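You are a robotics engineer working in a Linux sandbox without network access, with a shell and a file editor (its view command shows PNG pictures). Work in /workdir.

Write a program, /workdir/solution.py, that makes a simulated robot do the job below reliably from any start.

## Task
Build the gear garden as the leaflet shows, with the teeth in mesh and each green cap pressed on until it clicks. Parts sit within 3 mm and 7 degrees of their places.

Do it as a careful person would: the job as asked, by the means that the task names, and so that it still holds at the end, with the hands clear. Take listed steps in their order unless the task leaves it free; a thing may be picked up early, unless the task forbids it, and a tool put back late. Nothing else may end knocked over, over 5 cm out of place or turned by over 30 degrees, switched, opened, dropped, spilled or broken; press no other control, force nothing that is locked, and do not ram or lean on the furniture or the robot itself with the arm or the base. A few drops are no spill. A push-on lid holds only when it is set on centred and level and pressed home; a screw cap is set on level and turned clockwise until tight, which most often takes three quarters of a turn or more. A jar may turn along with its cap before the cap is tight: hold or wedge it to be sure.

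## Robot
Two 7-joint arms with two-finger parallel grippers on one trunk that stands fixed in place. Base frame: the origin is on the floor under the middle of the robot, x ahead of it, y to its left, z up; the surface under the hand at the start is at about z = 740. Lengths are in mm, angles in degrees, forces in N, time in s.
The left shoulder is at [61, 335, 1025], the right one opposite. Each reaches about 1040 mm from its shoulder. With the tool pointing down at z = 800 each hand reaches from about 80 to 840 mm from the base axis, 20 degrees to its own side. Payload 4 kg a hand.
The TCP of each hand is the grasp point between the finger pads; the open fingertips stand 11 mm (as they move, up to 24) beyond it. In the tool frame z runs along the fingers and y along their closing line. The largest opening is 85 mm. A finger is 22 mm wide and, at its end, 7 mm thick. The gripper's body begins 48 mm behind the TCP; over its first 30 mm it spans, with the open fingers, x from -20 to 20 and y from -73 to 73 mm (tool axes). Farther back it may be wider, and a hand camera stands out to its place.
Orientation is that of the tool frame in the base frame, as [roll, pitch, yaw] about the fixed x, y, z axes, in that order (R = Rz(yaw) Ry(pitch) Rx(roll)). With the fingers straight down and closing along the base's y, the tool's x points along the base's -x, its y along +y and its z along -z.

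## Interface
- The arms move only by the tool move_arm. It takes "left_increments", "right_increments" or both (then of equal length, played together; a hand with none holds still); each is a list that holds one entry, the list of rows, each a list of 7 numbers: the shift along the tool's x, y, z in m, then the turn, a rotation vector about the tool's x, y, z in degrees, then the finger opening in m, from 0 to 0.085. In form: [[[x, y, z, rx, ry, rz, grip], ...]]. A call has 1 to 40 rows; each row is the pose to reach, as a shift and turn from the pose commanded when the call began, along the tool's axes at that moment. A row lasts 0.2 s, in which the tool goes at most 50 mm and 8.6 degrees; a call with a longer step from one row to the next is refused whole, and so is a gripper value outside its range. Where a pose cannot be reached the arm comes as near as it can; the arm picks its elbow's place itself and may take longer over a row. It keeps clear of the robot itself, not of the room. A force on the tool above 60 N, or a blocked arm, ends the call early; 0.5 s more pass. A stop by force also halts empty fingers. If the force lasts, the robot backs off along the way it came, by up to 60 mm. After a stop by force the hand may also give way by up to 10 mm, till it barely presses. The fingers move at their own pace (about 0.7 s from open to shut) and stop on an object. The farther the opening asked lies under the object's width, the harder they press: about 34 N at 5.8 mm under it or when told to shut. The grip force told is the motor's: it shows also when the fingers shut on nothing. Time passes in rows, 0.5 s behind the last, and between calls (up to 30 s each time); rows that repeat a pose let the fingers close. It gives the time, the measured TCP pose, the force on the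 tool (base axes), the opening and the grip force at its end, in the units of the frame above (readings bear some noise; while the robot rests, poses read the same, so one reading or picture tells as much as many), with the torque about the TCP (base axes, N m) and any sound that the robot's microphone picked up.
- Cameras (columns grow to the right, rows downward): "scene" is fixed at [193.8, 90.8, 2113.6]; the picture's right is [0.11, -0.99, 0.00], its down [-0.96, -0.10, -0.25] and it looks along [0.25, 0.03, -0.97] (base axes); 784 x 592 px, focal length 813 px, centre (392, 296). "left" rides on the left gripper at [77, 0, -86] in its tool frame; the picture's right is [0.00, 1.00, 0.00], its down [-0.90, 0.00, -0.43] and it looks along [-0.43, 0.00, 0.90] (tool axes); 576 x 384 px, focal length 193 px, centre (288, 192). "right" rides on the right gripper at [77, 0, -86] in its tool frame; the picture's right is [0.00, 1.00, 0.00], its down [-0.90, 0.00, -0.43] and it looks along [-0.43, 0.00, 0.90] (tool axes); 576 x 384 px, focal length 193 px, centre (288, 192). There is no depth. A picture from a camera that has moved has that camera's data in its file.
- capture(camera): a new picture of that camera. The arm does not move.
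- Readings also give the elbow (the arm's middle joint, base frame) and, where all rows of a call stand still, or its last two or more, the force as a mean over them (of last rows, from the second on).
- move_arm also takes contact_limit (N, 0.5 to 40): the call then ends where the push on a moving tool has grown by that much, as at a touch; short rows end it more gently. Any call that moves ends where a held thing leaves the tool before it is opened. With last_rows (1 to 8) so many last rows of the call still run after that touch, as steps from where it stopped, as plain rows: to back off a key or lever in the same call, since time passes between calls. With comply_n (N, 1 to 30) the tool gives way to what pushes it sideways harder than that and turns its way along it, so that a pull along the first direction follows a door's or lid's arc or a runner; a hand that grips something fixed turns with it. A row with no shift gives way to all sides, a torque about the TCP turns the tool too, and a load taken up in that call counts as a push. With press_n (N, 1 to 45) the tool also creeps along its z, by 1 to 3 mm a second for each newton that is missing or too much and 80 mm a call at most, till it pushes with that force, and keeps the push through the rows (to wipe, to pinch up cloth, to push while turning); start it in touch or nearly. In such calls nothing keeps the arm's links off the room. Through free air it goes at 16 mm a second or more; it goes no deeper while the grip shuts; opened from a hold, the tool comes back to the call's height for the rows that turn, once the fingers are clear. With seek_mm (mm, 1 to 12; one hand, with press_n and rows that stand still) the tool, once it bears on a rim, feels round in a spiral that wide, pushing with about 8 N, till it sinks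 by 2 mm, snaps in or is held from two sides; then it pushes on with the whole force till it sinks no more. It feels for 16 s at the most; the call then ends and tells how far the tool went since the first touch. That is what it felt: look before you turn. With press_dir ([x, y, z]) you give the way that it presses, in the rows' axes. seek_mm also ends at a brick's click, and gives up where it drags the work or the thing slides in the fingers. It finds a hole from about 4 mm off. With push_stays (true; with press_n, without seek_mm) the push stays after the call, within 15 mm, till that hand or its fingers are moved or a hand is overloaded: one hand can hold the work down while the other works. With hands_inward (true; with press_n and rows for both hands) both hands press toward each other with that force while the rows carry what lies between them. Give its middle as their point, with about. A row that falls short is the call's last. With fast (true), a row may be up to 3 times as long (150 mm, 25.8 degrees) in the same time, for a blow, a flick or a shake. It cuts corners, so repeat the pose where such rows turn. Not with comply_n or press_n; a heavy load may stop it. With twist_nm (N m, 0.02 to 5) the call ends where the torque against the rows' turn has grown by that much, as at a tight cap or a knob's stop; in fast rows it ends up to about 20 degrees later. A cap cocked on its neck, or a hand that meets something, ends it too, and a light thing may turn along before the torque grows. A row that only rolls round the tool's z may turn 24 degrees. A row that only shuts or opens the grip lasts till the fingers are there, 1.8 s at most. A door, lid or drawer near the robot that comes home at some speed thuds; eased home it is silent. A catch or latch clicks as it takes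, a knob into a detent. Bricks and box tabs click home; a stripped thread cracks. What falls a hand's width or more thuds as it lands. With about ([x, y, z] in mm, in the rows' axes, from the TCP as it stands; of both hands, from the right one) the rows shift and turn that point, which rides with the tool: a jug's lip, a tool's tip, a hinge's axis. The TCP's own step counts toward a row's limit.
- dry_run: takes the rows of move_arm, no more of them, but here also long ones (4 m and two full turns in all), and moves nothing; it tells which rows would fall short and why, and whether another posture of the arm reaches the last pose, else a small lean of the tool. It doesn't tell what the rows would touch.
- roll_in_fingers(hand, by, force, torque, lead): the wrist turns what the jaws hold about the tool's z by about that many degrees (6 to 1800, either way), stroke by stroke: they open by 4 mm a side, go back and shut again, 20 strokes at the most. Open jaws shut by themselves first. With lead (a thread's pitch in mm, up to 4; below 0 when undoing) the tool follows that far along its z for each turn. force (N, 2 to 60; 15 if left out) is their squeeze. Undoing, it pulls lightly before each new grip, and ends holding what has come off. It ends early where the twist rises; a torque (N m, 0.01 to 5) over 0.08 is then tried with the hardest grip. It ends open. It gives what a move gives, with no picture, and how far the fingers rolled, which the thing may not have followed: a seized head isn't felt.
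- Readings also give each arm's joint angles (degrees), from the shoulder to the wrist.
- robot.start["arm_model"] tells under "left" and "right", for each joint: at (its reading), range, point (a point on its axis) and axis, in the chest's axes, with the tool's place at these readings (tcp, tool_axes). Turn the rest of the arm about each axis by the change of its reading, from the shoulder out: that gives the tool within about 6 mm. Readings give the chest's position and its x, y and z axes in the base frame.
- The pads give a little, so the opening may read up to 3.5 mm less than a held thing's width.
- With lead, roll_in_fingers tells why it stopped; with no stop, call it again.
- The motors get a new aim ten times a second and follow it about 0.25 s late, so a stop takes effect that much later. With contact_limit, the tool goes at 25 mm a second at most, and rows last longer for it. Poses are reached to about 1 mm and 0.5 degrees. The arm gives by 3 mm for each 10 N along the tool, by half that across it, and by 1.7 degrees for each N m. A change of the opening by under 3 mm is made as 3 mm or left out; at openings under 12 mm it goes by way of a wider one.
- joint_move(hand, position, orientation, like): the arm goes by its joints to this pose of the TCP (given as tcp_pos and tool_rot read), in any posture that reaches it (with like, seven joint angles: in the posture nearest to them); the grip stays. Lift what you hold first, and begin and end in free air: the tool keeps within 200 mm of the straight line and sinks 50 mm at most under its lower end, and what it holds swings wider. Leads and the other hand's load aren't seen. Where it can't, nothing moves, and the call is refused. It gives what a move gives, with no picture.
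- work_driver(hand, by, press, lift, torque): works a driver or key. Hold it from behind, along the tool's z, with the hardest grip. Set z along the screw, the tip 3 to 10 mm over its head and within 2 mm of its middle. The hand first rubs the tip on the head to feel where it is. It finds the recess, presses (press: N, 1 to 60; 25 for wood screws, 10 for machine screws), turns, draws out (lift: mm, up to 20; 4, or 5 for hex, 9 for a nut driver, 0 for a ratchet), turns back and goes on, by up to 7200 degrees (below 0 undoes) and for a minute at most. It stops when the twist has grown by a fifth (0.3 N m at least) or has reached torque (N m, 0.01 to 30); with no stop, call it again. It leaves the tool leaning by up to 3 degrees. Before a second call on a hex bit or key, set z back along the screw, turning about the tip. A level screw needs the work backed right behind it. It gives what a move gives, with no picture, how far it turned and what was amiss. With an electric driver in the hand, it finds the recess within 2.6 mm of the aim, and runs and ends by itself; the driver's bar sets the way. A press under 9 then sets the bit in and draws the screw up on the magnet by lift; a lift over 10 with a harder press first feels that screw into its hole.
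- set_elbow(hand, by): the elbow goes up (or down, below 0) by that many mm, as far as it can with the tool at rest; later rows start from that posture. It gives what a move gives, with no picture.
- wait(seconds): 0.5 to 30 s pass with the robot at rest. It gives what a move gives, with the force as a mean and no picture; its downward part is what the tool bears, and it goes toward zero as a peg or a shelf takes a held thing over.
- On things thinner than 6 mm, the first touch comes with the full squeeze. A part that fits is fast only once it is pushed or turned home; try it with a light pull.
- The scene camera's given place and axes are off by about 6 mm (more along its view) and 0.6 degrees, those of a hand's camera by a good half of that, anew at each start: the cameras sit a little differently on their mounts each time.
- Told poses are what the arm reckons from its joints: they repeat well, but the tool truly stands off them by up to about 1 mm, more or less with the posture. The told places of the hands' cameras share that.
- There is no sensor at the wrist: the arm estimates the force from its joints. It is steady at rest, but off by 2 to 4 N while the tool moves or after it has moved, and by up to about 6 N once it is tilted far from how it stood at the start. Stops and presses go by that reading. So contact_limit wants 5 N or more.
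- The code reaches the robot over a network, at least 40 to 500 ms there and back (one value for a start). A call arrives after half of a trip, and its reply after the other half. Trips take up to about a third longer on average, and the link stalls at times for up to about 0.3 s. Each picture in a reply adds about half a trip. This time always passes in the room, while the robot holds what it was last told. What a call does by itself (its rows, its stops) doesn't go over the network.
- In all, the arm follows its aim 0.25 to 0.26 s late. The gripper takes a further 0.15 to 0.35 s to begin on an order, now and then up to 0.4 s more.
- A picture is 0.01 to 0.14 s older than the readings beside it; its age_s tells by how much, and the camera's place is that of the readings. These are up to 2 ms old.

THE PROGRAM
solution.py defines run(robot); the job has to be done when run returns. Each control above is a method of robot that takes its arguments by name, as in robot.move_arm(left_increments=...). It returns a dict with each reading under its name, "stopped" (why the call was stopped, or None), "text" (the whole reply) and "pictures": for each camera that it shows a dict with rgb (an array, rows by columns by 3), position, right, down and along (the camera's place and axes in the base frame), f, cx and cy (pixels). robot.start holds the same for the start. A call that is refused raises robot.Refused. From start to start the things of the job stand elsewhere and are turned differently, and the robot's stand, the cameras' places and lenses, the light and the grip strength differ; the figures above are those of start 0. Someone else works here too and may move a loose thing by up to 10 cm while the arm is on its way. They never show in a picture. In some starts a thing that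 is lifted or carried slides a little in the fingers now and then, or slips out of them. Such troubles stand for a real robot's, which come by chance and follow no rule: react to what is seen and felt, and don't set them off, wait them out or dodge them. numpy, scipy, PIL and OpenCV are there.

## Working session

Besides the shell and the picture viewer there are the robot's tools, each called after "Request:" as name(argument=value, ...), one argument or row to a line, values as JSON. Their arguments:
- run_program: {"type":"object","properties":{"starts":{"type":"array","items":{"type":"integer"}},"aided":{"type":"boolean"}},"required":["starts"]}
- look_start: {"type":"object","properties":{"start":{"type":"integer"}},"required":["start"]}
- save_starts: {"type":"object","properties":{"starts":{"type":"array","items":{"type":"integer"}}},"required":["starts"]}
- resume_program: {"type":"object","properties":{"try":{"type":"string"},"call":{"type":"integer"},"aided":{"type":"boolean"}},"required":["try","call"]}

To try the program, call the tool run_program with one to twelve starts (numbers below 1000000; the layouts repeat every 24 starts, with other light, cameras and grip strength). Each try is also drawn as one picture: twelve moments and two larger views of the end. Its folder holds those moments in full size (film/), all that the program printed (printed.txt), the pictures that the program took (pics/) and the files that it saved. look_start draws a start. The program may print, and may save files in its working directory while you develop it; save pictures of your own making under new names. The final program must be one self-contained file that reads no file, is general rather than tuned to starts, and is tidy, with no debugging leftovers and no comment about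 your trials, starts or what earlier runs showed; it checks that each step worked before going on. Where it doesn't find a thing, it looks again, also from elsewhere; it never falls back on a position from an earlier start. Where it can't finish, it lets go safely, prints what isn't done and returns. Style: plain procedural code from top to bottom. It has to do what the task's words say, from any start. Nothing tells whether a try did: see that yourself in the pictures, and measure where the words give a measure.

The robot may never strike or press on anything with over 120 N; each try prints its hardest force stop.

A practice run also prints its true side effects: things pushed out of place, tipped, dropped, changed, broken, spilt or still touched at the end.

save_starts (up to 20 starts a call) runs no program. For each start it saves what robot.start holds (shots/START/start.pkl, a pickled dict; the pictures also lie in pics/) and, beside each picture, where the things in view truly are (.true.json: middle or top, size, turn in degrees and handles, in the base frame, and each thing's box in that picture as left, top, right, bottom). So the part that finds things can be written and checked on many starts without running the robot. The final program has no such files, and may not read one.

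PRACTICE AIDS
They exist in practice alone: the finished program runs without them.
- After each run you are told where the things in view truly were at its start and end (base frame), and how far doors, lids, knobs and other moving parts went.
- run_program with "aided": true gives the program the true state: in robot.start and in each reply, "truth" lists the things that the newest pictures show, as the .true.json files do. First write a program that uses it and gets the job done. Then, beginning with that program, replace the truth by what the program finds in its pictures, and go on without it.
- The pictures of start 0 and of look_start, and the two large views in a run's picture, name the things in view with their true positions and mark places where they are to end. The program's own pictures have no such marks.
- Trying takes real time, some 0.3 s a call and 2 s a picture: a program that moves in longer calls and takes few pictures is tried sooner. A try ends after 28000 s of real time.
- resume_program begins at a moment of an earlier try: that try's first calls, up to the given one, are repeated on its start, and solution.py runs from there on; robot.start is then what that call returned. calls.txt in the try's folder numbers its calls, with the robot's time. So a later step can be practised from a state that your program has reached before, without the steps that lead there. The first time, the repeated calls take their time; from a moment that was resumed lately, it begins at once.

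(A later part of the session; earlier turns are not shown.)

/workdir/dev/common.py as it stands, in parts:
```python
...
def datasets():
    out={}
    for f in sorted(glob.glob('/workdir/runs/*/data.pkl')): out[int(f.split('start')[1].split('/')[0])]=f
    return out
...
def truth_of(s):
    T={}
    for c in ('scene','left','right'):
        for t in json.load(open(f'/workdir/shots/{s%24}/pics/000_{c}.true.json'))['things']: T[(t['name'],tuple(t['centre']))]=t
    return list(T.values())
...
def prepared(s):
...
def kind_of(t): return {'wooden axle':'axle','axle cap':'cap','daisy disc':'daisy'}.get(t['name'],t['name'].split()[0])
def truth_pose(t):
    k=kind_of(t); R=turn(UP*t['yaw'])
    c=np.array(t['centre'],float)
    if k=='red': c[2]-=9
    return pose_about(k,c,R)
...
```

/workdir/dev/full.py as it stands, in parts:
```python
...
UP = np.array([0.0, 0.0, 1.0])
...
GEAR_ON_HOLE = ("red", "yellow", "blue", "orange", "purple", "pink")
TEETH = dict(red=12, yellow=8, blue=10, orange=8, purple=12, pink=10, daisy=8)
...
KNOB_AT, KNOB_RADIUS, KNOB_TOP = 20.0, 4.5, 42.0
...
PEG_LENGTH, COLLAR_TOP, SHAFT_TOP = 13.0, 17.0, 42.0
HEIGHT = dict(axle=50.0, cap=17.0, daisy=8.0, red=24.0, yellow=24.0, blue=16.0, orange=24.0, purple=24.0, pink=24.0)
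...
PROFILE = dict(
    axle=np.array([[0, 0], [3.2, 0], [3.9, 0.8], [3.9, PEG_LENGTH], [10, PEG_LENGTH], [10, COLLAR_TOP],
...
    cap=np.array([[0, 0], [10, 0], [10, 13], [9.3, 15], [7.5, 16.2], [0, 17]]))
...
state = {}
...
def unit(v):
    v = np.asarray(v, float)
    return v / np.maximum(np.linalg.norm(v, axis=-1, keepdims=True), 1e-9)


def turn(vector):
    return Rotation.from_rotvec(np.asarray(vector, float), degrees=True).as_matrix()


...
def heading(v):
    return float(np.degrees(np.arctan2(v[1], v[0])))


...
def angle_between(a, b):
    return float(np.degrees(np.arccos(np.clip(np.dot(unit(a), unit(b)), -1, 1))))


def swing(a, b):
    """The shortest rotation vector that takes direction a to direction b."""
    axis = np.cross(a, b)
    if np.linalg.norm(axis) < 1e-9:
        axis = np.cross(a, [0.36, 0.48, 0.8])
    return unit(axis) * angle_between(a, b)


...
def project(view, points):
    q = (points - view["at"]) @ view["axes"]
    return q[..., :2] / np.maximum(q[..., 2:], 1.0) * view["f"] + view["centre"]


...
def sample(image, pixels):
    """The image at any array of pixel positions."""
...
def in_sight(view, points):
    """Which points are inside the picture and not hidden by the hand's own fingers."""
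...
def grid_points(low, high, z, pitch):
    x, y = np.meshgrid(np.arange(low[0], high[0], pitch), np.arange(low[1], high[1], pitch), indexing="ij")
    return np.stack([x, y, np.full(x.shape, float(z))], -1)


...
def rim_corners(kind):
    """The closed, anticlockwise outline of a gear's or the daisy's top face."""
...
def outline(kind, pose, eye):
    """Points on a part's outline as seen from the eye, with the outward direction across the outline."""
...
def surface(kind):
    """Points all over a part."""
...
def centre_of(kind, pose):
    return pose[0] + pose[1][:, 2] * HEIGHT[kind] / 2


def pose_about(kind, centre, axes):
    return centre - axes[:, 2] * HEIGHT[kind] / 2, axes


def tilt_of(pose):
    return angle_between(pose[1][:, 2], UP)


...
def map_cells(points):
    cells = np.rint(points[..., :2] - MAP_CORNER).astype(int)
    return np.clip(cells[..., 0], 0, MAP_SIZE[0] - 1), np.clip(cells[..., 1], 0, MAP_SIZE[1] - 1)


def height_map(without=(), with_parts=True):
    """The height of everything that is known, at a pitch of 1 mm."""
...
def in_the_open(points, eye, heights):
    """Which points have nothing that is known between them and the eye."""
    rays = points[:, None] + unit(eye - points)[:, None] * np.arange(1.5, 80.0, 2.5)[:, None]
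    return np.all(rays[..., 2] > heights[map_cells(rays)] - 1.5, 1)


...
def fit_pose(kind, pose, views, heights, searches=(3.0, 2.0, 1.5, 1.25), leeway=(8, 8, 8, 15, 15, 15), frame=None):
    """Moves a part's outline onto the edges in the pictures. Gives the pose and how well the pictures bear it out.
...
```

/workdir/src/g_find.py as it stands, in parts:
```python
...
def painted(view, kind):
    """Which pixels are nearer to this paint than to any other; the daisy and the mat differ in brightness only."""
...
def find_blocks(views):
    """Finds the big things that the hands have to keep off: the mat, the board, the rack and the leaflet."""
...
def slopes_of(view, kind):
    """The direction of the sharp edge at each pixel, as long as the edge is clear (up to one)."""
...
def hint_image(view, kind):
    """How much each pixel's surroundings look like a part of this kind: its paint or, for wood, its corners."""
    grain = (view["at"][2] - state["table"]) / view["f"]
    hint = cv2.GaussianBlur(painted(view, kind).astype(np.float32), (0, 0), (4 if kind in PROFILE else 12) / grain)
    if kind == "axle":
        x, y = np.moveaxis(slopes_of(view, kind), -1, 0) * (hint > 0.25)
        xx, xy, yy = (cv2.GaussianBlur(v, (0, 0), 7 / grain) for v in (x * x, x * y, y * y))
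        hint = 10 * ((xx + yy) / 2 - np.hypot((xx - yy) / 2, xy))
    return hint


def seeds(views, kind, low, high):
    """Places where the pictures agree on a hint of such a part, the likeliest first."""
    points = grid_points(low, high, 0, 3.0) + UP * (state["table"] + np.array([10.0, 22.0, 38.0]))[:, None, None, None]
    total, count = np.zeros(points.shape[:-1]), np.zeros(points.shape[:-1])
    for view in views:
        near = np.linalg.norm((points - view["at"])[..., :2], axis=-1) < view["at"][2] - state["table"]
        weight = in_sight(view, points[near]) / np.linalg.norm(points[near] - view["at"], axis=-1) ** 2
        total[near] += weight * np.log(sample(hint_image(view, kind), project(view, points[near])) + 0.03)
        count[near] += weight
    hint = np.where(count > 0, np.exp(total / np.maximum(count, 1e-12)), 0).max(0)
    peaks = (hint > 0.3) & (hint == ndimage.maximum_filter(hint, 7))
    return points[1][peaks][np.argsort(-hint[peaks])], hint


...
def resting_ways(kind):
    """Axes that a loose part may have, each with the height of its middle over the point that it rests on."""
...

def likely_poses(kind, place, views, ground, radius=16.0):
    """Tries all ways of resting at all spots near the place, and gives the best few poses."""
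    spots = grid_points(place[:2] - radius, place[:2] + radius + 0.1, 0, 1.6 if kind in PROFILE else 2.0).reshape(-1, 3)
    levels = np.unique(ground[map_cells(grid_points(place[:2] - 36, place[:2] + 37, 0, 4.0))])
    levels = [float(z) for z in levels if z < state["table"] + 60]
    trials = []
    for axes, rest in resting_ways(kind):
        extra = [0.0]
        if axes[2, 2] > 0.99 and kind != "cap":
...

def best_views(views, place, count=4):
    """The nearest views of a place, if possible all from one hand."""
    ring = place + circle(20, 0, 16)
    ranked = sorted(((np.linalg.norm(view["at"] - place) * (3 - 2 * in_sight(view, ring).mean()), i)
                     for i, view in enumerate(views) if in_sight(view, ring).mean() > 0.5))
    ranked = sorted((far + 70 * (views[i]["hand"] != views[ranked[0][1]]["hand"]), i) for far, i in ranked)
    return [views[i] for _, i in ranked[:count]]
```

View /workdir/dev/m.png

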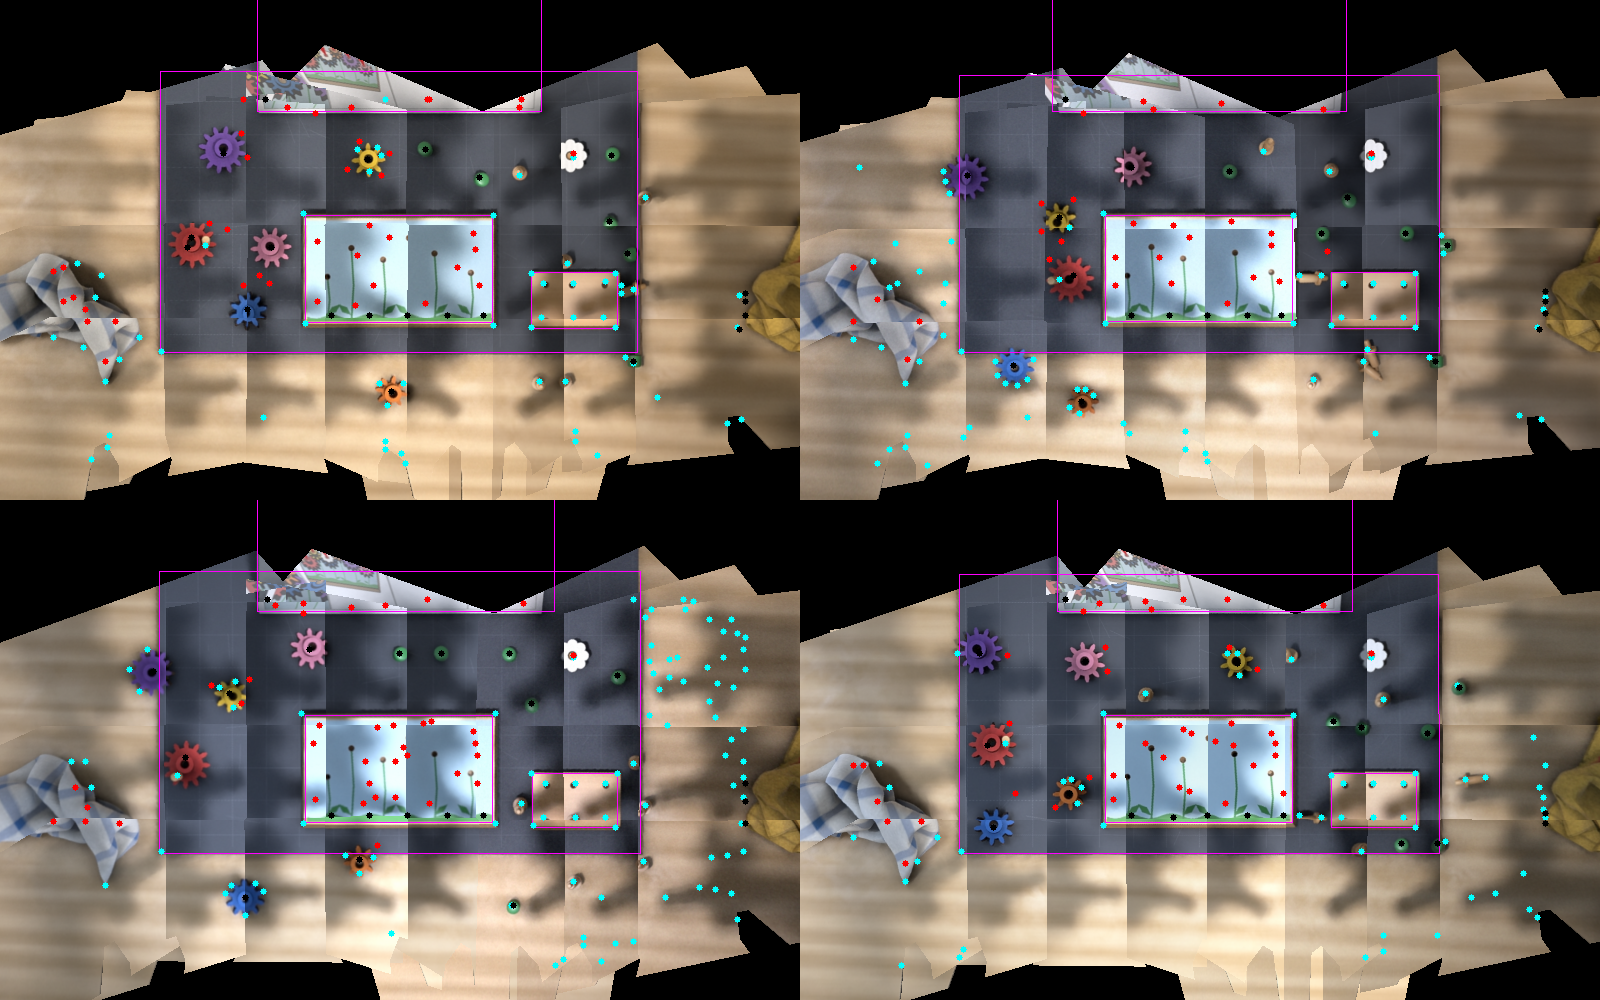

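```bash
cd /workdir && python - <<'EOF'
s=open('src/g_find.py').read()
s=s.replace('''    if kind == "axle":
        x, y = np.moveaxis(slopes_of''','''    if kind in ("axle", "daisy"):
        x, y = np.moveaxis(slopes_of''')
s=s.replace('''cv2.GaussianBlur(v, (0, 0), 7 / grain) for v in (x * x, x * y, y * y))
        hint = 10 * ((xx + yy) / 2 - np.hypot((xx - yy) / 2, xy))''','''cv2.GaussianBlur(v, (0, 0), 1.6 * size / grain) for v in (x * x, x * y, y * y))
        hint = 4.5 * ((xx + yy) / 2 - np.hypot((xx - yy) / 2, xy))''')
s=s.replace('''    hint = cv2.GaussianBlur(painted(view, kind).astype(np.float32), (0, 0), (4 if kind in PROFILE else 12) / grain)''','''    size = 4.2 if kind in PROFILE else 11.0
    hint = cv2.GaussianBlur(painted(view, kind).astype(np.float32), (0, 0), size / grain)''')
s=s.replace("return points[1][peaks][np.argsort(-hint[peaks])], hint","return points[1][peaks][np.argsort(-hint[peaks])]")
a=s.index('def likely_poses'); b=s.index('def best_views')
s=s[:a]+'''def likely_poses(kind, place, views, ground, taken):
    """Tries all ways of resting at all spots near the place, and gives the best few poses."""
    spots = grid_points(place[:2] - 18, place[:2] + 18.1, 0, 1.6 if kind in PROFILE else 2.0).reshape(-1, 3)
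    levels = np.unique(ground[map_cells(grid_points(place[:2] - 36, place[:2] + 37, 0, 4.0))])
    trials, centres_at = [], {}
    for axes, rest in resting_ways(kind):
        lifts = [0.0] if axes[2, 2] < 0.99 or kind == "cap" else [0.0, -PEG_LENGTH] if kind == "axle" else [0.0, 6.0, 12.0]
        heights = tuple(round(z + rest + lift) for z in levels for lift in lifts if -1 < z + lift - state["table"] < 60)
        if heights not in centres_at:
            centres = (spots + UP * np.array(heights)[:, None, None]).reshape(-1, 3)
            for view in views if kind in PROFILE else ():
                paint = cv2.dilate(painted(view, kind).astype(np.uint8), np.ones((3, 3) if kind == "axle" else (11, 11)))
                centres = centres[(sample(paint, project(view, centres)) > 0) | ~in_sight(view, centres)] if len(centres) else centres
            for other in taken:
                centres = centres[np.linalg.norm(centres - other, axis=1) > 11]
            centres_at[heights] = centres, [np.rint(project(view, centres)).astype(np.int32) for view in views]
        centres, centre_pixels = centres_at[heights]
        if len(centres) == 0:
            continue
        middle = centres.mean(0)
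        total, count = np.zeros(len(centres)), 0
        for view, shifts in zip(views, centre_pixels):
            points, across = (values[::2] for values in outline(kind, pose_about(kind, middle, axes), view["at"]))
            shown = in_sight(view, points)
            pixels = project(view, points[shown])
            normals = unit(project(view, points[shown] + across[shown]) - pixels) @ [-1, 1j]
            slopes = slopes_of(view, kind).view(np.complex64)
            stride = [1, slopes.shape[1]]
            cells = (shifts @ stride)[:, None] + np.rint(pixels - project(view, middle)).astype(int) @ stride
            match = (slopes.take(cells, mode="clip") * normals.astype(np.complex64)).real
            total += np.square(match if kind in PROFILE else np.maximum(match, 0)).sum(1)
            count += len(pixels)
        trials.append((total.max() / (count + 10), pose_about(kind, centres[total.argmax()], axes)))
    chosen = []
    for _, pose in sorted(trials, key=lambda trial: -trial[0]):
        if len(chosen) < 6 and all(angle_between(pose[1][:, 2], other[1][:, 2]) > 20 or
                                   np.linalg.norm(pose[0] - other[0]) > 8 for other in chosen):
            chosen.append(pose)
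    return chosen


'''+s[b:]
s+='''def knob_forward(pose, views):
    """The red gear's pose, turned by whole teeth so that the knob stands on its x axis."""
    turns = [pose[1] @ turn(UP * 360 * i / TEETH["red"]) for i in range(TEETH["red"])]
    knobs = np.array([pose[0] + np.array([[KNOB_AT, 0, z] for z in np.arange(GEAR_BODY + 4, KNOB_TOP, 3.0)]) @ axes.T
                      for axes in turns])
    votes = sum((sample(painted(view, "axle").astype(np.float32), project(view, knobs)) - 0.5) * in_sight(view, knobs)
                for view in views)
    return pose[0], turns[votes.sum(1).argmax()]


def paint_share(kind, pose, views, heights):
    """How much of what should be the part's paint has that colour in the pictures."""
    points = np.array([[0.0, 0.0, z] for z in np.arange(4.0, HEIGHT[kind] - 2, 3.0)])
    if kind not in PROFILE:
        points = rim_corners(kind)[:-1:3] * [0.62, 0.62, 1]
    points = pose[0] + points @ pose[1].T
    votes = [sample(painted(view, kind).astype(np.float32), project(view, points))[
        in_sight(view, points) & in_the_open(points, view["at"], heights)] for view in views]
    votes = np.concatenate(votes)
    return float(votes.mean()) if len(votes) else 0.0


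def refine(kind, pose, views, heights):
    """Fits a pose freely, then stands it exactly on end or lays it level if that is how it seems to rest."""
    pose, support = fit_pose(kind, pose, views, heights)
    for tilt in dict(axle=(0,), cap=(0, 90, 180)).get(kind, (0,)):
        if abs(tilt_of(pose) - tilt) < dict(axle=5, cap=14).get(kind, 3):
            axis = turn(UP * heading(pose[1][:, 2])) @ turn([0, tilt, 0]) @ UP
            axes = turn(swing(pose[1][:, 2], axis)) @ pose[1]
            pose, support = fit_pose(kind, pose_about(kind, centre_of(kind, pose), axes), views, heights,
                                     (1.5, 1.25), (3, 3, 3, 1e-3, 1e-3, 10))
    return knob_forward(pose, views) if kind == "red" else pose, support


def part_near(kind, place, views, ground, heights, taken):
    """The best fit of such a part near a place, with its support."""
    views = best_views(views, place)
    fits = [refine(kind, pose, views, heights) for pose in likely_poses(kind, place, views[:3], ground, taken)] if views else []
    best = (0.0, None)
    for pose, support in fits:
        points = pose[0] + surface(kind)[::7] @ pose[1].T
        sunk = np.mean(points[:, 2] < heights[map_cells(points)] - 4)
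        if sunk < 0.3 and all(np.linalg.norm(centre_of(kind, pose) - other) > 9 for other in taken):
            best = max(best, (support * min(1.0, 0.4 + paint_share(kind, pose, views, heights)), pose), key=lambda fit: fit[0])
    return best


'''
open('src/g_find.py','w').write(s)
EOF
cd dev; cat > t17.py <<'EOF'
from common import *
ims=[]
for s in datasets():
    d=prepared(s); V=d['survey']; find_blocks(V+d['over']); print('start',s); y=state['board'][0][1]; G=height_map(with_parts=False)
    T=truth_of(s)
    for k in list(GEAR_ON_HOLE)+['daisy','cap','axle']:
        t0=time.time(); S=seeds(V,k,(300,y-520),(850,y+520)); H=height_map(); out=[]
        S=[p for p in S if H[map_cells(p)]<800 and not any(np.linalg.norm((p-q['pose'][0])[:2])<2.5*TEETH.get(q['kind'],2)+2 for q in state['parts'])]
        for p in S:
            sup,pose=part_near(k,p,V,G,H,[])
            if pose is None: out.append('-'); continue
            c=centre_of(k,pose); e=[(np.linalg.norm(c-centre_of(k,truth_pose(t))),t['tilt']) for t in T if kind_of(t)==k]; e,tt=min(e)
            out.append('%.2f%s'%(sup,'*(%.0f,%d/%d)'%(e,tilt_of(pose),tt) if e<12 else '(%d,%d,%d t%d)'%(*c,tilt_of(pose)) if sup>.35 else ''))
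            if k!='axle' and sup>.45: state['parts'].append(dict(kind=k,pose=pose))
        print(' ',k,'%.1fs'%(time.time()-t0),' '.join(out))
EOF
python t17.py
```

```text
start 10
  red 0.8s 0.71*(0,0/0)
  yellow 0.7s 0.75*(0,0/0)
  blue 0.7s 0.72*(0,0/0)
  orange 1.3s 0.68*(1,0/0) 0.14 0.11 0.11 0.12
  purple 0.8s 0.68*(0,0/0)
  pink 0.7s 0.63*(0,0/0)
  daisy 4.9s 0.19 0.89*(0,0/0) 0.90*(0,0/0) 0.08 0.15 - 0.12 0.11 0.16 0.16 0.14 0.12
  cap 2.5s 0.80(774,75,757 t0) 0.29 0.30 0.77*(1,0/0) 0.17 0.18 0.27 0.75*(1,0/0) 0.76(616,-231,757 t0) 0.70(664,-200,757 t0) 0.63*(1,90/90)
  axle 12.2s 0.72*(1,0/0) 0.60*(1,64/65) 0.74*(1,0/0) 0.67*(1,64/65) 0.27 0.44*(0,0/0) 0.64*(1,64/65) 0.54*(1,0/0) 0.18 - - - 0.23 - 0.20 0.21 - - - 0.21 0.26 0.28 0.26 0.20 - 0.26 0.27 0.19 0.02 0.27 0.20 0.10
start 19
  red 0.8s 0.70*(1,0/0)
  yellow 0.7s 0.76*(1,0/0)
  blue 0.8s 0.69*(1,11/11)
  orange 1.3s 0.65*(1,0/0) 0.11 0.10 0.14 0.13
  purple 0.8s 0.66*(1,0/0)
  pink 0.8s 0.63*(1,0/0)
  daisy 4.2s 0.91*(0,0/0) 0.22 0.17 0.17 0.11 0.14 0.13 - 0.14 0.14
  cap 2.5s 0.34 0.27 0.21 0.18 0.13 0.79(741,68,757 t0) 0.75*(0,0/0) 0.64*(1,89/88) 0.72(645,-70,757 t0) 0.70*(1,0/0) 0.61(631,-256,750 t89)
  axle 14.4s 0.69*(1,64/66) 0.62*(1,118/118) 0.60*(1,119/118) 0.70*(0,0/0) 0.66*(1,64/66) 0.53*(1,0/0) 0.70*(0,0/0) - 0.22 0.14 0.21 0.16 - 0.15 - 0.16 0.16 0.15 - 0.24 0.18 - 0.22 0.22 0.26 0.29 0.24 0.17 0.17 0.15 0.17 0.25 0.21 0.32 0.26 0.23 0.25 0.25 0.22
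start 23
  red 0.8s 0.66*(1,0/0)
  yellow 0.8s 0.68*(1,0/0)
  blue 0.8s 0.63*(2,0/0)
  orange 1.2s 0.65*(1,17/17) 0.11 0.09 0.11
  purple 0.8s 0.63*(2,11/12)
  pink 0.8s 0.59*(1,0/0)
  daisy 4.0s 0.19 0.79*(2,0/0) 0.15 0.11 0.13 0.13 0.16 0.09 0.11
  cap 2.2s 0.26 0.16 0.35 0.65(767,102,757 t0) 0.14 0.77*(1,0/0) 0.26 0.81(766,0,754 t0) 0.79(732,-162,753 t180) 0.74*(2,0/0) 0.78*(1,0/0)
  axle 11.7s 0.70*(2,0/0) 0.67*(2,0/0) 0.46*(1,0/0) 0.49*(1,0/0) 0.47*(2,0/0) 0.66*(2,0/0) - 0.17 0.21 - 0.50*(2,0/0) - 0.24 - 0.31 0.15 0.26 - - 0.23 0.20 0.18 0.22 0.15 0.14 0.18 0.13 0.23 0.21 0.23 0.20 0.23 0.23
start 4
  red 0.8s 0.73*(1,0/0)
  yellow 0.7s 0.74*(1,0/0)
  blue 0.8s 0.74*(1,0/0)
  orange 0.9s 0.77*(1,0/0) 0.08
  purple 0.8s 0.69*(1,0/0)
  pink 0.8s 0.64*(1,0/0)
  daisy 4.2s 0.21 0.85*(1,0/0) 0.08 0.17 0.18 - 0.13 0.12 0.11 0.16 0.11
  cap 2.0s 0.21 0.31 0.33 0.20 0.23 0.71(716,-224,747 t180) 0.72*(1,0/0) 0.67(666,-35,757 t0) 0.73*(1,0/0) 0.63(480,-138,757 t0) 0.69*(0,0/0)
  axle 10.6s 0.68*(1,0/0) 0.69*(1,63/64) 0.65*(1,0/0) 0.69*(1,63/64) 0.56*(1,0/0) 0.72*(1,0/0) - 0.40*(1,99/99) 0.19 - 0.15 - - 0.22 0.18 0.16 0.30 0.29 0.16 0.28 0.30 0.20 0.18 0.23 0.16 0.25 - 0.22 0.25 0.22 0.27*(4,97/99) 0.21
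```

```bash
cd /workdir && ls -la . src dev runs && wc -l src/*.py && cat src/a_head.py src/b_motion.py
```

```text
.:
total 56
drwxr-xr-x  8 agent agent  4096 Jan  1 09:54 .
drwxr-xr-x 22 root  root   4096 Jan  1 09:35 ..
drwxr-xr-x  2 agent agent  4096 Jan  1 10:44 dev
drwxr-xr-x  2 agent agent  4096 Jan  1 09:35 pics
drwxr-xr-x 21 agent agent  4096 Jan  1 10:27 runs
drwxr-xr-x 26 agent agent  4096 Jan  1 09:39 shots
-rw-r--r--  1 agent agent 22719 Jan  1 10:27 solution.py
drwxr-xr-x  2 agent agent  4096 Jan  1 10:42 src
drwxr-xr-x  3 agent agent  4096 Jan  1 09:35 start0

dev:
total 21676
drwxr-xr-x 2 agent agent    4096 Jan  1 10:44 .
drwxr-xr-x 8 agent agent    4096 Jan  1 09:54 ..
-rw-r--r-- 1 agent agent 1960518 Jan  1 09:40 c1.png
-rw-r--r-- 1 agent agent 2032057 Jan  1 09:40 c2.png
-rw-r--r-- 1 agent agent    2805 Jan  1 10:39 common.py
-rw-r--r-- 1 agent agent     200 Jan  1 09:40 crop.py
-rw-r--r-- 1 agent agent     709 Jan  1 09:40 e1.py
-rw-r--r-- 1 agent agent    1366 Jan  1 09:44 e2.py
-rw-r--r-- 1 agent agent    1437 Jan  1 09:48 e3.py
-rw-r--r-- 1 agent agent    2094 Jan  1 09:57 e4.py
-rw-r--r-- 1 agent agent    4272 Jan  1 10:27 e5.py
-rw-r--r-- 1 agent agent    1606 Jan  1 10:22 e6.py
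-rw-r--r-- 1 agent agent   43578 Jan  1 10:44 full.py
-rw-r--r-- 1 agent agent    1629 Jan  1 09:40 lib0.py
-rw-r--r-- 1 agent agent 1676158 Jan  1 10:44 m.png
-rw-r--r-- 1 agent agent     613 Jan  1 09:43 mont.py
-rw-r--r-- 1 agent agent     607 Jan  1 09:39 sheet.py
-rw-r--r-- 1 agent agent 4058177 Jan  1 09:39 sheet0.png
-rw-r--r-- 1 agent agent 4117355 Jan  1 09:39 sheet1.png
-rw-r--r-- 1 agent agent 4079927 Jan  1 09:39 sheet2.png
-rw-r--r-- 1 agent agent 4075045 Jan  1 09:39 sheet3.png
-rw-r--r-- 1 agent agent     601 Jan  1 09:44 t1.py
-rw-r--r-- 1 agent agent    2476 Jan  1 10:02 t10.py
-rw-r--r-- 1 agent agent     694 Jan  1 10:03 t11.py
-rw-r--r-- 1 agent agent     626 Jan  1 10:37 t12.py
-rw-r--r-- 1 agent agent     607 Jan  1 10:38 t13.py
-rw-r--r-- 1 agent agent     641 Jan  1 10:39 t14.py
-rw-r--r-- 1 agent agent    1995 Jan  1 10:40 t15.py
-rw-r--r-- 1 agent agent    1311 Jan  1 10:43 t16.py
-rw-r--r-- 1 agent agent    1035 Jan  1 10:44 t17.py
-rw-r--r-- 1 agent agent     625 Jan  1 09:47 t2.py
-rw-r--r-- 1 agent agent    3348 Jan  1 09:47 t3.py
-rw-r--r-- 1 agent agent    1016 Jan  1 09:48 t4.py
-rw-r--r-- 1 agent agent     836 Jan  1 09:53 t5.py
-rw-r--r-- 1 agent agent     439 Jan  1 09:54 t6.py
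-rw-r--r-- 1 agent agent     664 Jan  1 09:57 t7.py
-rw-r--r-- 1 agent agent    1429 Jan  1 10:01 t8.py
-rw-r--r-- 1 agent agent     555 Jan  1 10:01 t9.py
-rw-r--r-- 1 agent agent     514 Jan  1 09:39 truth.py
-rw-r--r-- 1 agent agent    1651 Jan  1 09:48 vl.py

runs:
total 84
drwxr-xr-x 21 agent agent 4096 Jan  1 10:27 .
drwxr-xr-x  8 agent agent 4096 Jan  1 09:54 ..
drwxr-xr-x  3 agent agent 4096 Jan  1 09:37 002_start1
drwxr-xr-x  4 agent agent 4096 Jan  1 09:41 004_start0
drwxr-xr-x  4 agent agent 4096 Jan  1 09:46 005_start0
drwxr-xr-x  4 agent agent 4096 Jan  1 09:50 006_start0
drwxr-xr-x  4 agent agent 4096 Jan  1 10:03 007_start10
drwxr-xr-x  4 agent agent 4096 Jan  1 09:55 007_start9
drwxr-xr-x  4 agent agent 4096 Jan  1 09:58 008_start14
drwxr-xr-x  4 agent agent 4096 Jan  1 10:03 008_start19
drwxr-xr-x  4 agent agent 4096 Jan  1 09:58 008_start2
drwxr-xr-x  4 agent agent 4096 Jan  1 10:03 008_start23
drwxr-xr-x  4 agent agent 4096 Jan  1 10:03 008_start4
drwxr-xr-x  4 agent agent 4096 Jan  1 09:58 008_start9
drwxr-xr-x  4 agent agent 4096 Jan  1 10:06 009_start6
drwxr-xr-x  4 agent agent 4096 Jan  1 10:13 010_start6
drwxr-xr-x  4 agent agent 4096 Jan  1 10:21 011_start11
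drwxr-xr-x  4 agent agent 4096 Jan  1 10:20 011_start6
drwxr-xr-x  4 agent agent 4096 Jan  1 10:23 012_start11
drwxr-xr-x  4 agent agent 4096 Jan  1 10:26 012_start6
drwxr-xr-x  4 agent agent 4096 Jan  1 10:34 013_start6

src:
total 64
drwxr-xr-x 2 agent agent  4096 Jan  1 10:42 .
drwxr-xr-x 8 agent agent  4096 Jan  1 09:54 ..
-rw-r--r-- 1 agent agent  4140 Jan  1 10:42 a_head.py
-rw-r--r-- 1 agent agent  6511 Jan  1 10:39 b_motion.py
-rw-r--r-- 1 agent agent  3362 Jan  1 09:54 c_camera.py
-rw-r--r-- 1 agent agent  5780 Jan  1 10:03 d_board.py
-rw-r--r-- 1 agent agent  6805 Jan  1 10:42 e_shapes.py
-rw-r--r-- 1 agent agent  4053 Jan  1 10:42 f_fit.py
-rw-r--r-- 1 agent agent 12927 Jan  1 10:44 g_find.py
  112 src/a_head.py
  162 src/b_motion.py
   77 src/c_camera.py
  107 src/d_board.py
  146 src/e_shapes.py
   72 src/f_fit.py
  217 src/g_find.py
  893 total
"""Builds the gear garden: six axles, six gears in mesh, the daisy and six caps.

Lengths are in mm and angles in degrees. A pose is a pair (position, rotation matrix).
A part's own frame has its origin in the middle of its foot and z along its axis.
"""
from functools import cache

import cv2
import numpy as np
from scipy import ndimage
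from scipy.optimize import least_squares
from scipy.spatial.transform import Rotation

HANDS = ("left", "right")
UP = np.array([0.0, 0.0, 1.0])

# The robot.
UPPER_ARM, FOREARM, WRIST_TO_TCP = 420.7, 314.5, 309.0
CAMERA_AT = np.array([77.0, 0.0, -86.0])
CAMERA_AXES = np.array([[0.0, -0.9027, -0.4303], [1.0, 0.0, 0.0], [0.0, -0.4303, 0.9027]])
TOOL_DOWN = np.diag([-1.0, 1.0, -1.0])
# Three edges of an open finger's pad that the hand camera sees against the background (tool axes).
PAD_EDGES = np.array([[[9.3, 43.8, 10], [9.3, 47.5, 10]], [[8, 42.36, 10], [-6, 42.36, 10]],
                      [[-10.5, 42.63, 5], [-10.5, 42.63, -20]]])

# The kit. Holes are given from the board's middle; x runs from the grass to the sky.
BOARD_SIZE, GRASS_LENGTH = (160.0, 280.0), 272.0
BOARD_HEIGHT, MAT_HEIGHT, RACK_HEIGHT = 22.0, 9.0, 21.0
HOLES = np.array([[-10.0, 103.05], [28.95, 70.1], [13.1, 26.9], [42.65, -8.3], [21.15, -54.45], [-5.1, -103.75]])
HOLE_RADIUS = 4.0
LEAFLET_HEIGHT = 260.0
GEAR_ON_HOLE = ("red", "yellow", "blue", "orange", "purple", "pink")
TEETH = dict(red=12, yellow=8, blue=10, orange=8, purple=12, pink=10, daisy=8)
MODULE, GEAR_BODY, HUB_RADIUS, BORE_RADIUS = 5.0, 12.0, 12.0, 6.0
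TOOTH_FLANK = np.array([[-6.0, 2.9], [-3.0, 3.45], [0.0, 3.2], [2.0, 2.4], [4.0, 1.3]])
KNOB_AT, KNOB_RADIUS, KNOB_TOP = 20.0, 4.5, 42.0
PETAL_AT, PETAL_RADIUS = 15.2, 7.45
PEG_LENGTH, COLLAR_TOP, SHAFT_TOP = 13.0, 17.0, 42.0
HEIGHT = dict(axle=50.0, cap=17.0, daisy=8.0, red=24.0, yellow=24.0, blue=16.0, orange=24.0, purple=24.0, pink=24.0)
# Radius and height along the outside of the turned parts, from the middle of the foot to the middle of the top.
PROFILE = dict(
    axle=np.array([[0, 0], [3.2, 0], [3.9, 0.8], [3.9, PEG_LENGTH], [10, PEG_LENGTH], [10, COLLAR_TOP],
                   [5.9, COLLAR_TOP], [5.9, 40.5], [4.5, SHAFT_TOP], [3, SHAFT_TOP], [3, 49], [2, 50], [0, 50]]),
    cap=np.array([[0, 0], [10, 0], [10, 13], [9.3, 15], [7.5, 16.2], [0, 17]]))
PAINT = dict(axle=(180, 145, 110), cap=(80, 150, 102), daisy=(232, 236, 240), red=(190, 72, 70), yellow=(218, 183, 65),
             blue=(67, 117, 197), orange=(243, 149, 76), purple=(113, 81, 166), pink=(233, 157, 192), mat=(85, 90, 102))

MAP_CORNER, MAP_SIZE = np.array([100.0, -700.0]), (1000, 1600)

state = {}


class Trouble(Exception):
    """A step went wrong; the hands have to be freed and the scene looked at again."""


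# ---------------------------------------------------------------- geometry

def unit(v):
    v = np.asarray(v, float)
    return v / np.maximum(np.linalg.norm(v, axis=-1, keepdims=True), 1e-9)


def turn(vector):
    return Rotation.from_rotvec(np.asarray(vector, float), degrees=True).as_matrix()


def turn_vector(matrix):
    return Rotation.from_matrix(matrix).as_rotvec(degrees=True)


def wrap(angle, period=360.0):
    return (angle + period / 2) % period - period / 2


def heading(v):
    return float(np.degrees(np.arctan2(v[1], v[0])))


def level(angle):
    return np.array([np.cos(np.radians(angle)), np.sin(np.radians(angle)), 0.0])


def angle_between(a, b):
    return float(np.degrees(np.arccos(np.clip(np.dot(unit(a), unit(b)), -1, 1))))


def swing(a, b):
    """The shortest rotation vector that takes direction a to direction b."""
    axis = np.cross(a, b)
    if np.linalg.norm(axis) < 1e-9:
        axis = np.cross(a, [0.36, 0.48, 0.8])
    return unit(axis) * angle_between(a, b)


def compose(a, b):
    return a[0] + a[1] @ b[0], a[1] @ b[1]


def invert(a):
    return -a[1].T @ a[0], a[1].T


def raised(pose, by):
    return pose[0] + by * UP, pose[1]


def tool_axes(camera_side, lean=0.0):
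    """Tool axes with the camera towards that heading; a positive lean lifts the camera."""
    return turn(UP * (camera_side - 180)) @ turn([0, lean, 0]) @ TOOL_DOWN


# ---------------------------------------------------------------- arms

def tip_depth(gap):
    """How far the fingertips stand beyond the TCP at that opening."""
    return float(np.interp(gap, [0, 12, 24, 40, 55, 70, 85], [24.2, 24.5, 24.2, 22.8, 20.0, 16.2, 11.1]))


def measured(hand):
    reply = state["reply"]
    return (np.array(reply[hand + "_tcp_pos"], float),
            Rotation.from_euler("xyz", reply[hand + "_tool_rot"], degrees=True).as_matrix())


def gap_of(hand):
    return float(state["reply"][hand + "_finger_gap"])


def force_on(hand):
    return np.array(state["reply"][hand + "_force"], float)


def begin(robot):
    state.clear()
    state.update(robot=robot, reply=robot.start, parts=[], blocks=[])
    for hand in HANDS:
        chest = np.array(robot.start["chest position"], float)
        state[hand] = dict(aim=measured(hand), trust=1, grip=85.0, mount=np.zeros(6),
                           shoulder=chest + robot.start["arm_model"][hand]["point"][1],
                           side=1.0 if hand == "left" else -1.0)


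def posture(hand, pose):
    """Reach, wrist bend and wrist twist that the arm needs for a pose, with its elbow up."""
    arm = state[hand]
    z = pose[1][:, 2]
    line = pose[0] - WRIST_TO_TCP * z - arm["shoulder"]
    reach = np.linalg.norm(line)
    along = line / reach
    span = np.clip(reach, 200.0, UPPER_ARM + FOREARM - 1)
    lift = unit(UP - along[2] * along)
    ahead = (UPPER_ARM ** 2 - FOREARM ** 2 + span ** 2) / (2 * span)
    elbow = ahead * along + np.sqrt(UPPER_ARM ** 2 - ahead ** 2) * lift
    forearm = unit(span * along - elbow)
    hinge = unit(np.cross(z, forearm))
    twist = np.degrees(np.arctan2(hinge @ pose[1][:, 0], hinge @ pose[1][:, 1]))
    return reach, angle_between(forearm, z), float(twist)


def strain(hand, pose):
    """Zero for an easy pose, above one for a pose that the arm should not be asked for."""
    reach, bend, twist = posture(hand, pose)
    return max(0.0, (reach - 690) / 32, (400 - reach) / 90, (bend - 95) / 17, (45 - bend) / 28,
               (abs(twist) - 110) / 40)


def path_between(hand, start, twist, goal, step, turn_step):
    """Poses along a straight line; the tool turns the way round that the wrist allows."""
    tilts, yaws = [], []
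    for pose in (start, goal):
        tilts.append(swing(-UP, pose[1][:, 2]))
        yaws.append(heading((turn(-tilts[-1]) @ pose[1])[:, 0]))
    shoulder = state[hand]["shoulder"]
    sweep = wrap(heading(goal[0] - shoulder) - heading(start[0] - shoulder))
    yaw = wrap(yaws[1] - yaws[0])
    if abs(yaw) > 25:
        expected = twist - posture(hand, goal)[2] + sweep
        yaw = expected + wrap(yaw - expected)
    tilt = tilts[1] - tilts[0]
    count = int(np.ceil(max(1e-3, np.linalg.norm(goal[0] - start[0]) / step,
                            np.hypot(np.linalg.norm(tilt), yaw) / turn_step)))
    poses = [(start[0] + t * (goal[0] - start[0]),
              turn(tilts[0] + t * tilt) @ turn(UP * (yaws[0] + t * yaw - 180)) @ TOOL_DOWN)
             for t in np.arange(1, count + 1) / count]
    return poses, twist + sweep - yaw


def path_through(hand, goals, step, turn_step):
    start = state[hand]["aim"]
    twist = state[hand]["side"] * state["reply"][hand + "_joint angles"][6]
    poses = []
    for goal in goals:
        leg, twist = path_between(hand, start, twist, goal, step, turn_step)
        poses += leg
        start = goal
    return poses


def rows_for(hand, poses):
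    arm = state[hand]
    origin, axes = arm["aim"]
    return [[[float(v) for v in (*(axes.T @ (p - origin) / 1000), *turn_vector(axes.T @ r), arm["grip"] / 1000)]
             for p, r in poses]]


def send(hand, poses, free, **options):
    """One call of move_arm, keeping track of the pose that the arm is aiming at."""
    arm = state[hand]
    reply = state["robot"].move_arm(**{hand + "_increments": rows_for(hand, poses)}, **options)
    state["reply"] = reply
    aim, now = poses[-1], measured(hand)
    if reply["stopped"] or "press_n" in options or "comply_n" in options:
        arm["aim"], arm["trust"] = now, 0
    elif free and (arm["trust"] == 0 or np.linalg.norm(now[0] - aim[0]) < 2.5):
        arm["trust"] = min(arm["trust"] + 1, 3)
        share = 1 / arm["trust"]
        arm["aim"] = aim[0] + share * (now[0] - aim[0]), turn(share * turn_vector(now[1] @ aim[1].T)) @ aim[1]
    else:
        arm["aim"] = aim
    return reply


def move(hand, *goals, grip=None, step=45.0, turn_step=8.0):
    """Moves through free air and checks that the hand has arrived."""
    if grip is not None:
        state[hand]["grip"] = float(np.clip(grip, 0, 85))
    poses = path_through(hand, goals, step, turn_step) + [goals[-1]]
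    for first in range(0, len(poses), 40):
        reply = send(hand, poses[first:first + 40], first + 40 >= len(poses))
        if reply["stopped"]:
            raise Trouble("the %s hand was stopped: %s" % (hand, reply["stopped"]))
    for _ in range(2):
        if np.linalg.norm(measured(hand)[0] - goals[-1][0]) < 2:
            return
        send(hand, path_through(hand, goals[-1:], step, turn_step) + [goals[-1]], True)
    if np.linalg.norm(measured(hand)[0] - goals[-1][0]) > 3:
        raise Trouble("the %s hand fell short of its goal" % hand)


def can_follow(hand, goals):
    """Asks the robot whether the arm could go through these poses."""
    poses = path_through(hand, goals, 250.0, 45.0)
    try:
        reply = state["robot"].dry_run(**{hand + "_increments": rows_for(hand, poses)})
    except state["robot"].Refused:
        return False
    return "fall short" not in reply["text"]


def set_grip(hand, gap):
    state[hand]["grip"] = float(np.clip(gap, 0, 85))
    return send(hand, [state[hand]["aim"]] * 3, False)


def rest_pose(hand):
    shoulder, side = state[hand]["shoulder"], state[hand]["side"]
    return shoulder + [400, 70 * side + 50, -25], tool_axes(0)


def reset_posture(hand):
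    """Takes an empty hand to its resting pose by the joints, so that the elbow ends up on top."""
    position, axes = rest_pose(hand)
    angles = Rotation.from_matrix(axes).as_euler("xyz", degrees=True)
    try:
        state["reply"] = state["robot"].joint_move(
            hand=hand, position=[float(v) for v in position], orientation=[float(v) for v in angles],
            like=[0.0, 10.0, 0.0, 110.0, 0.0, 60.0, 0.0])
    except state["robot"].Refused:
        return False
    state[hand].update(aim=measured(hand), trust=1)
    return not state["reply"]["stopped"]
```

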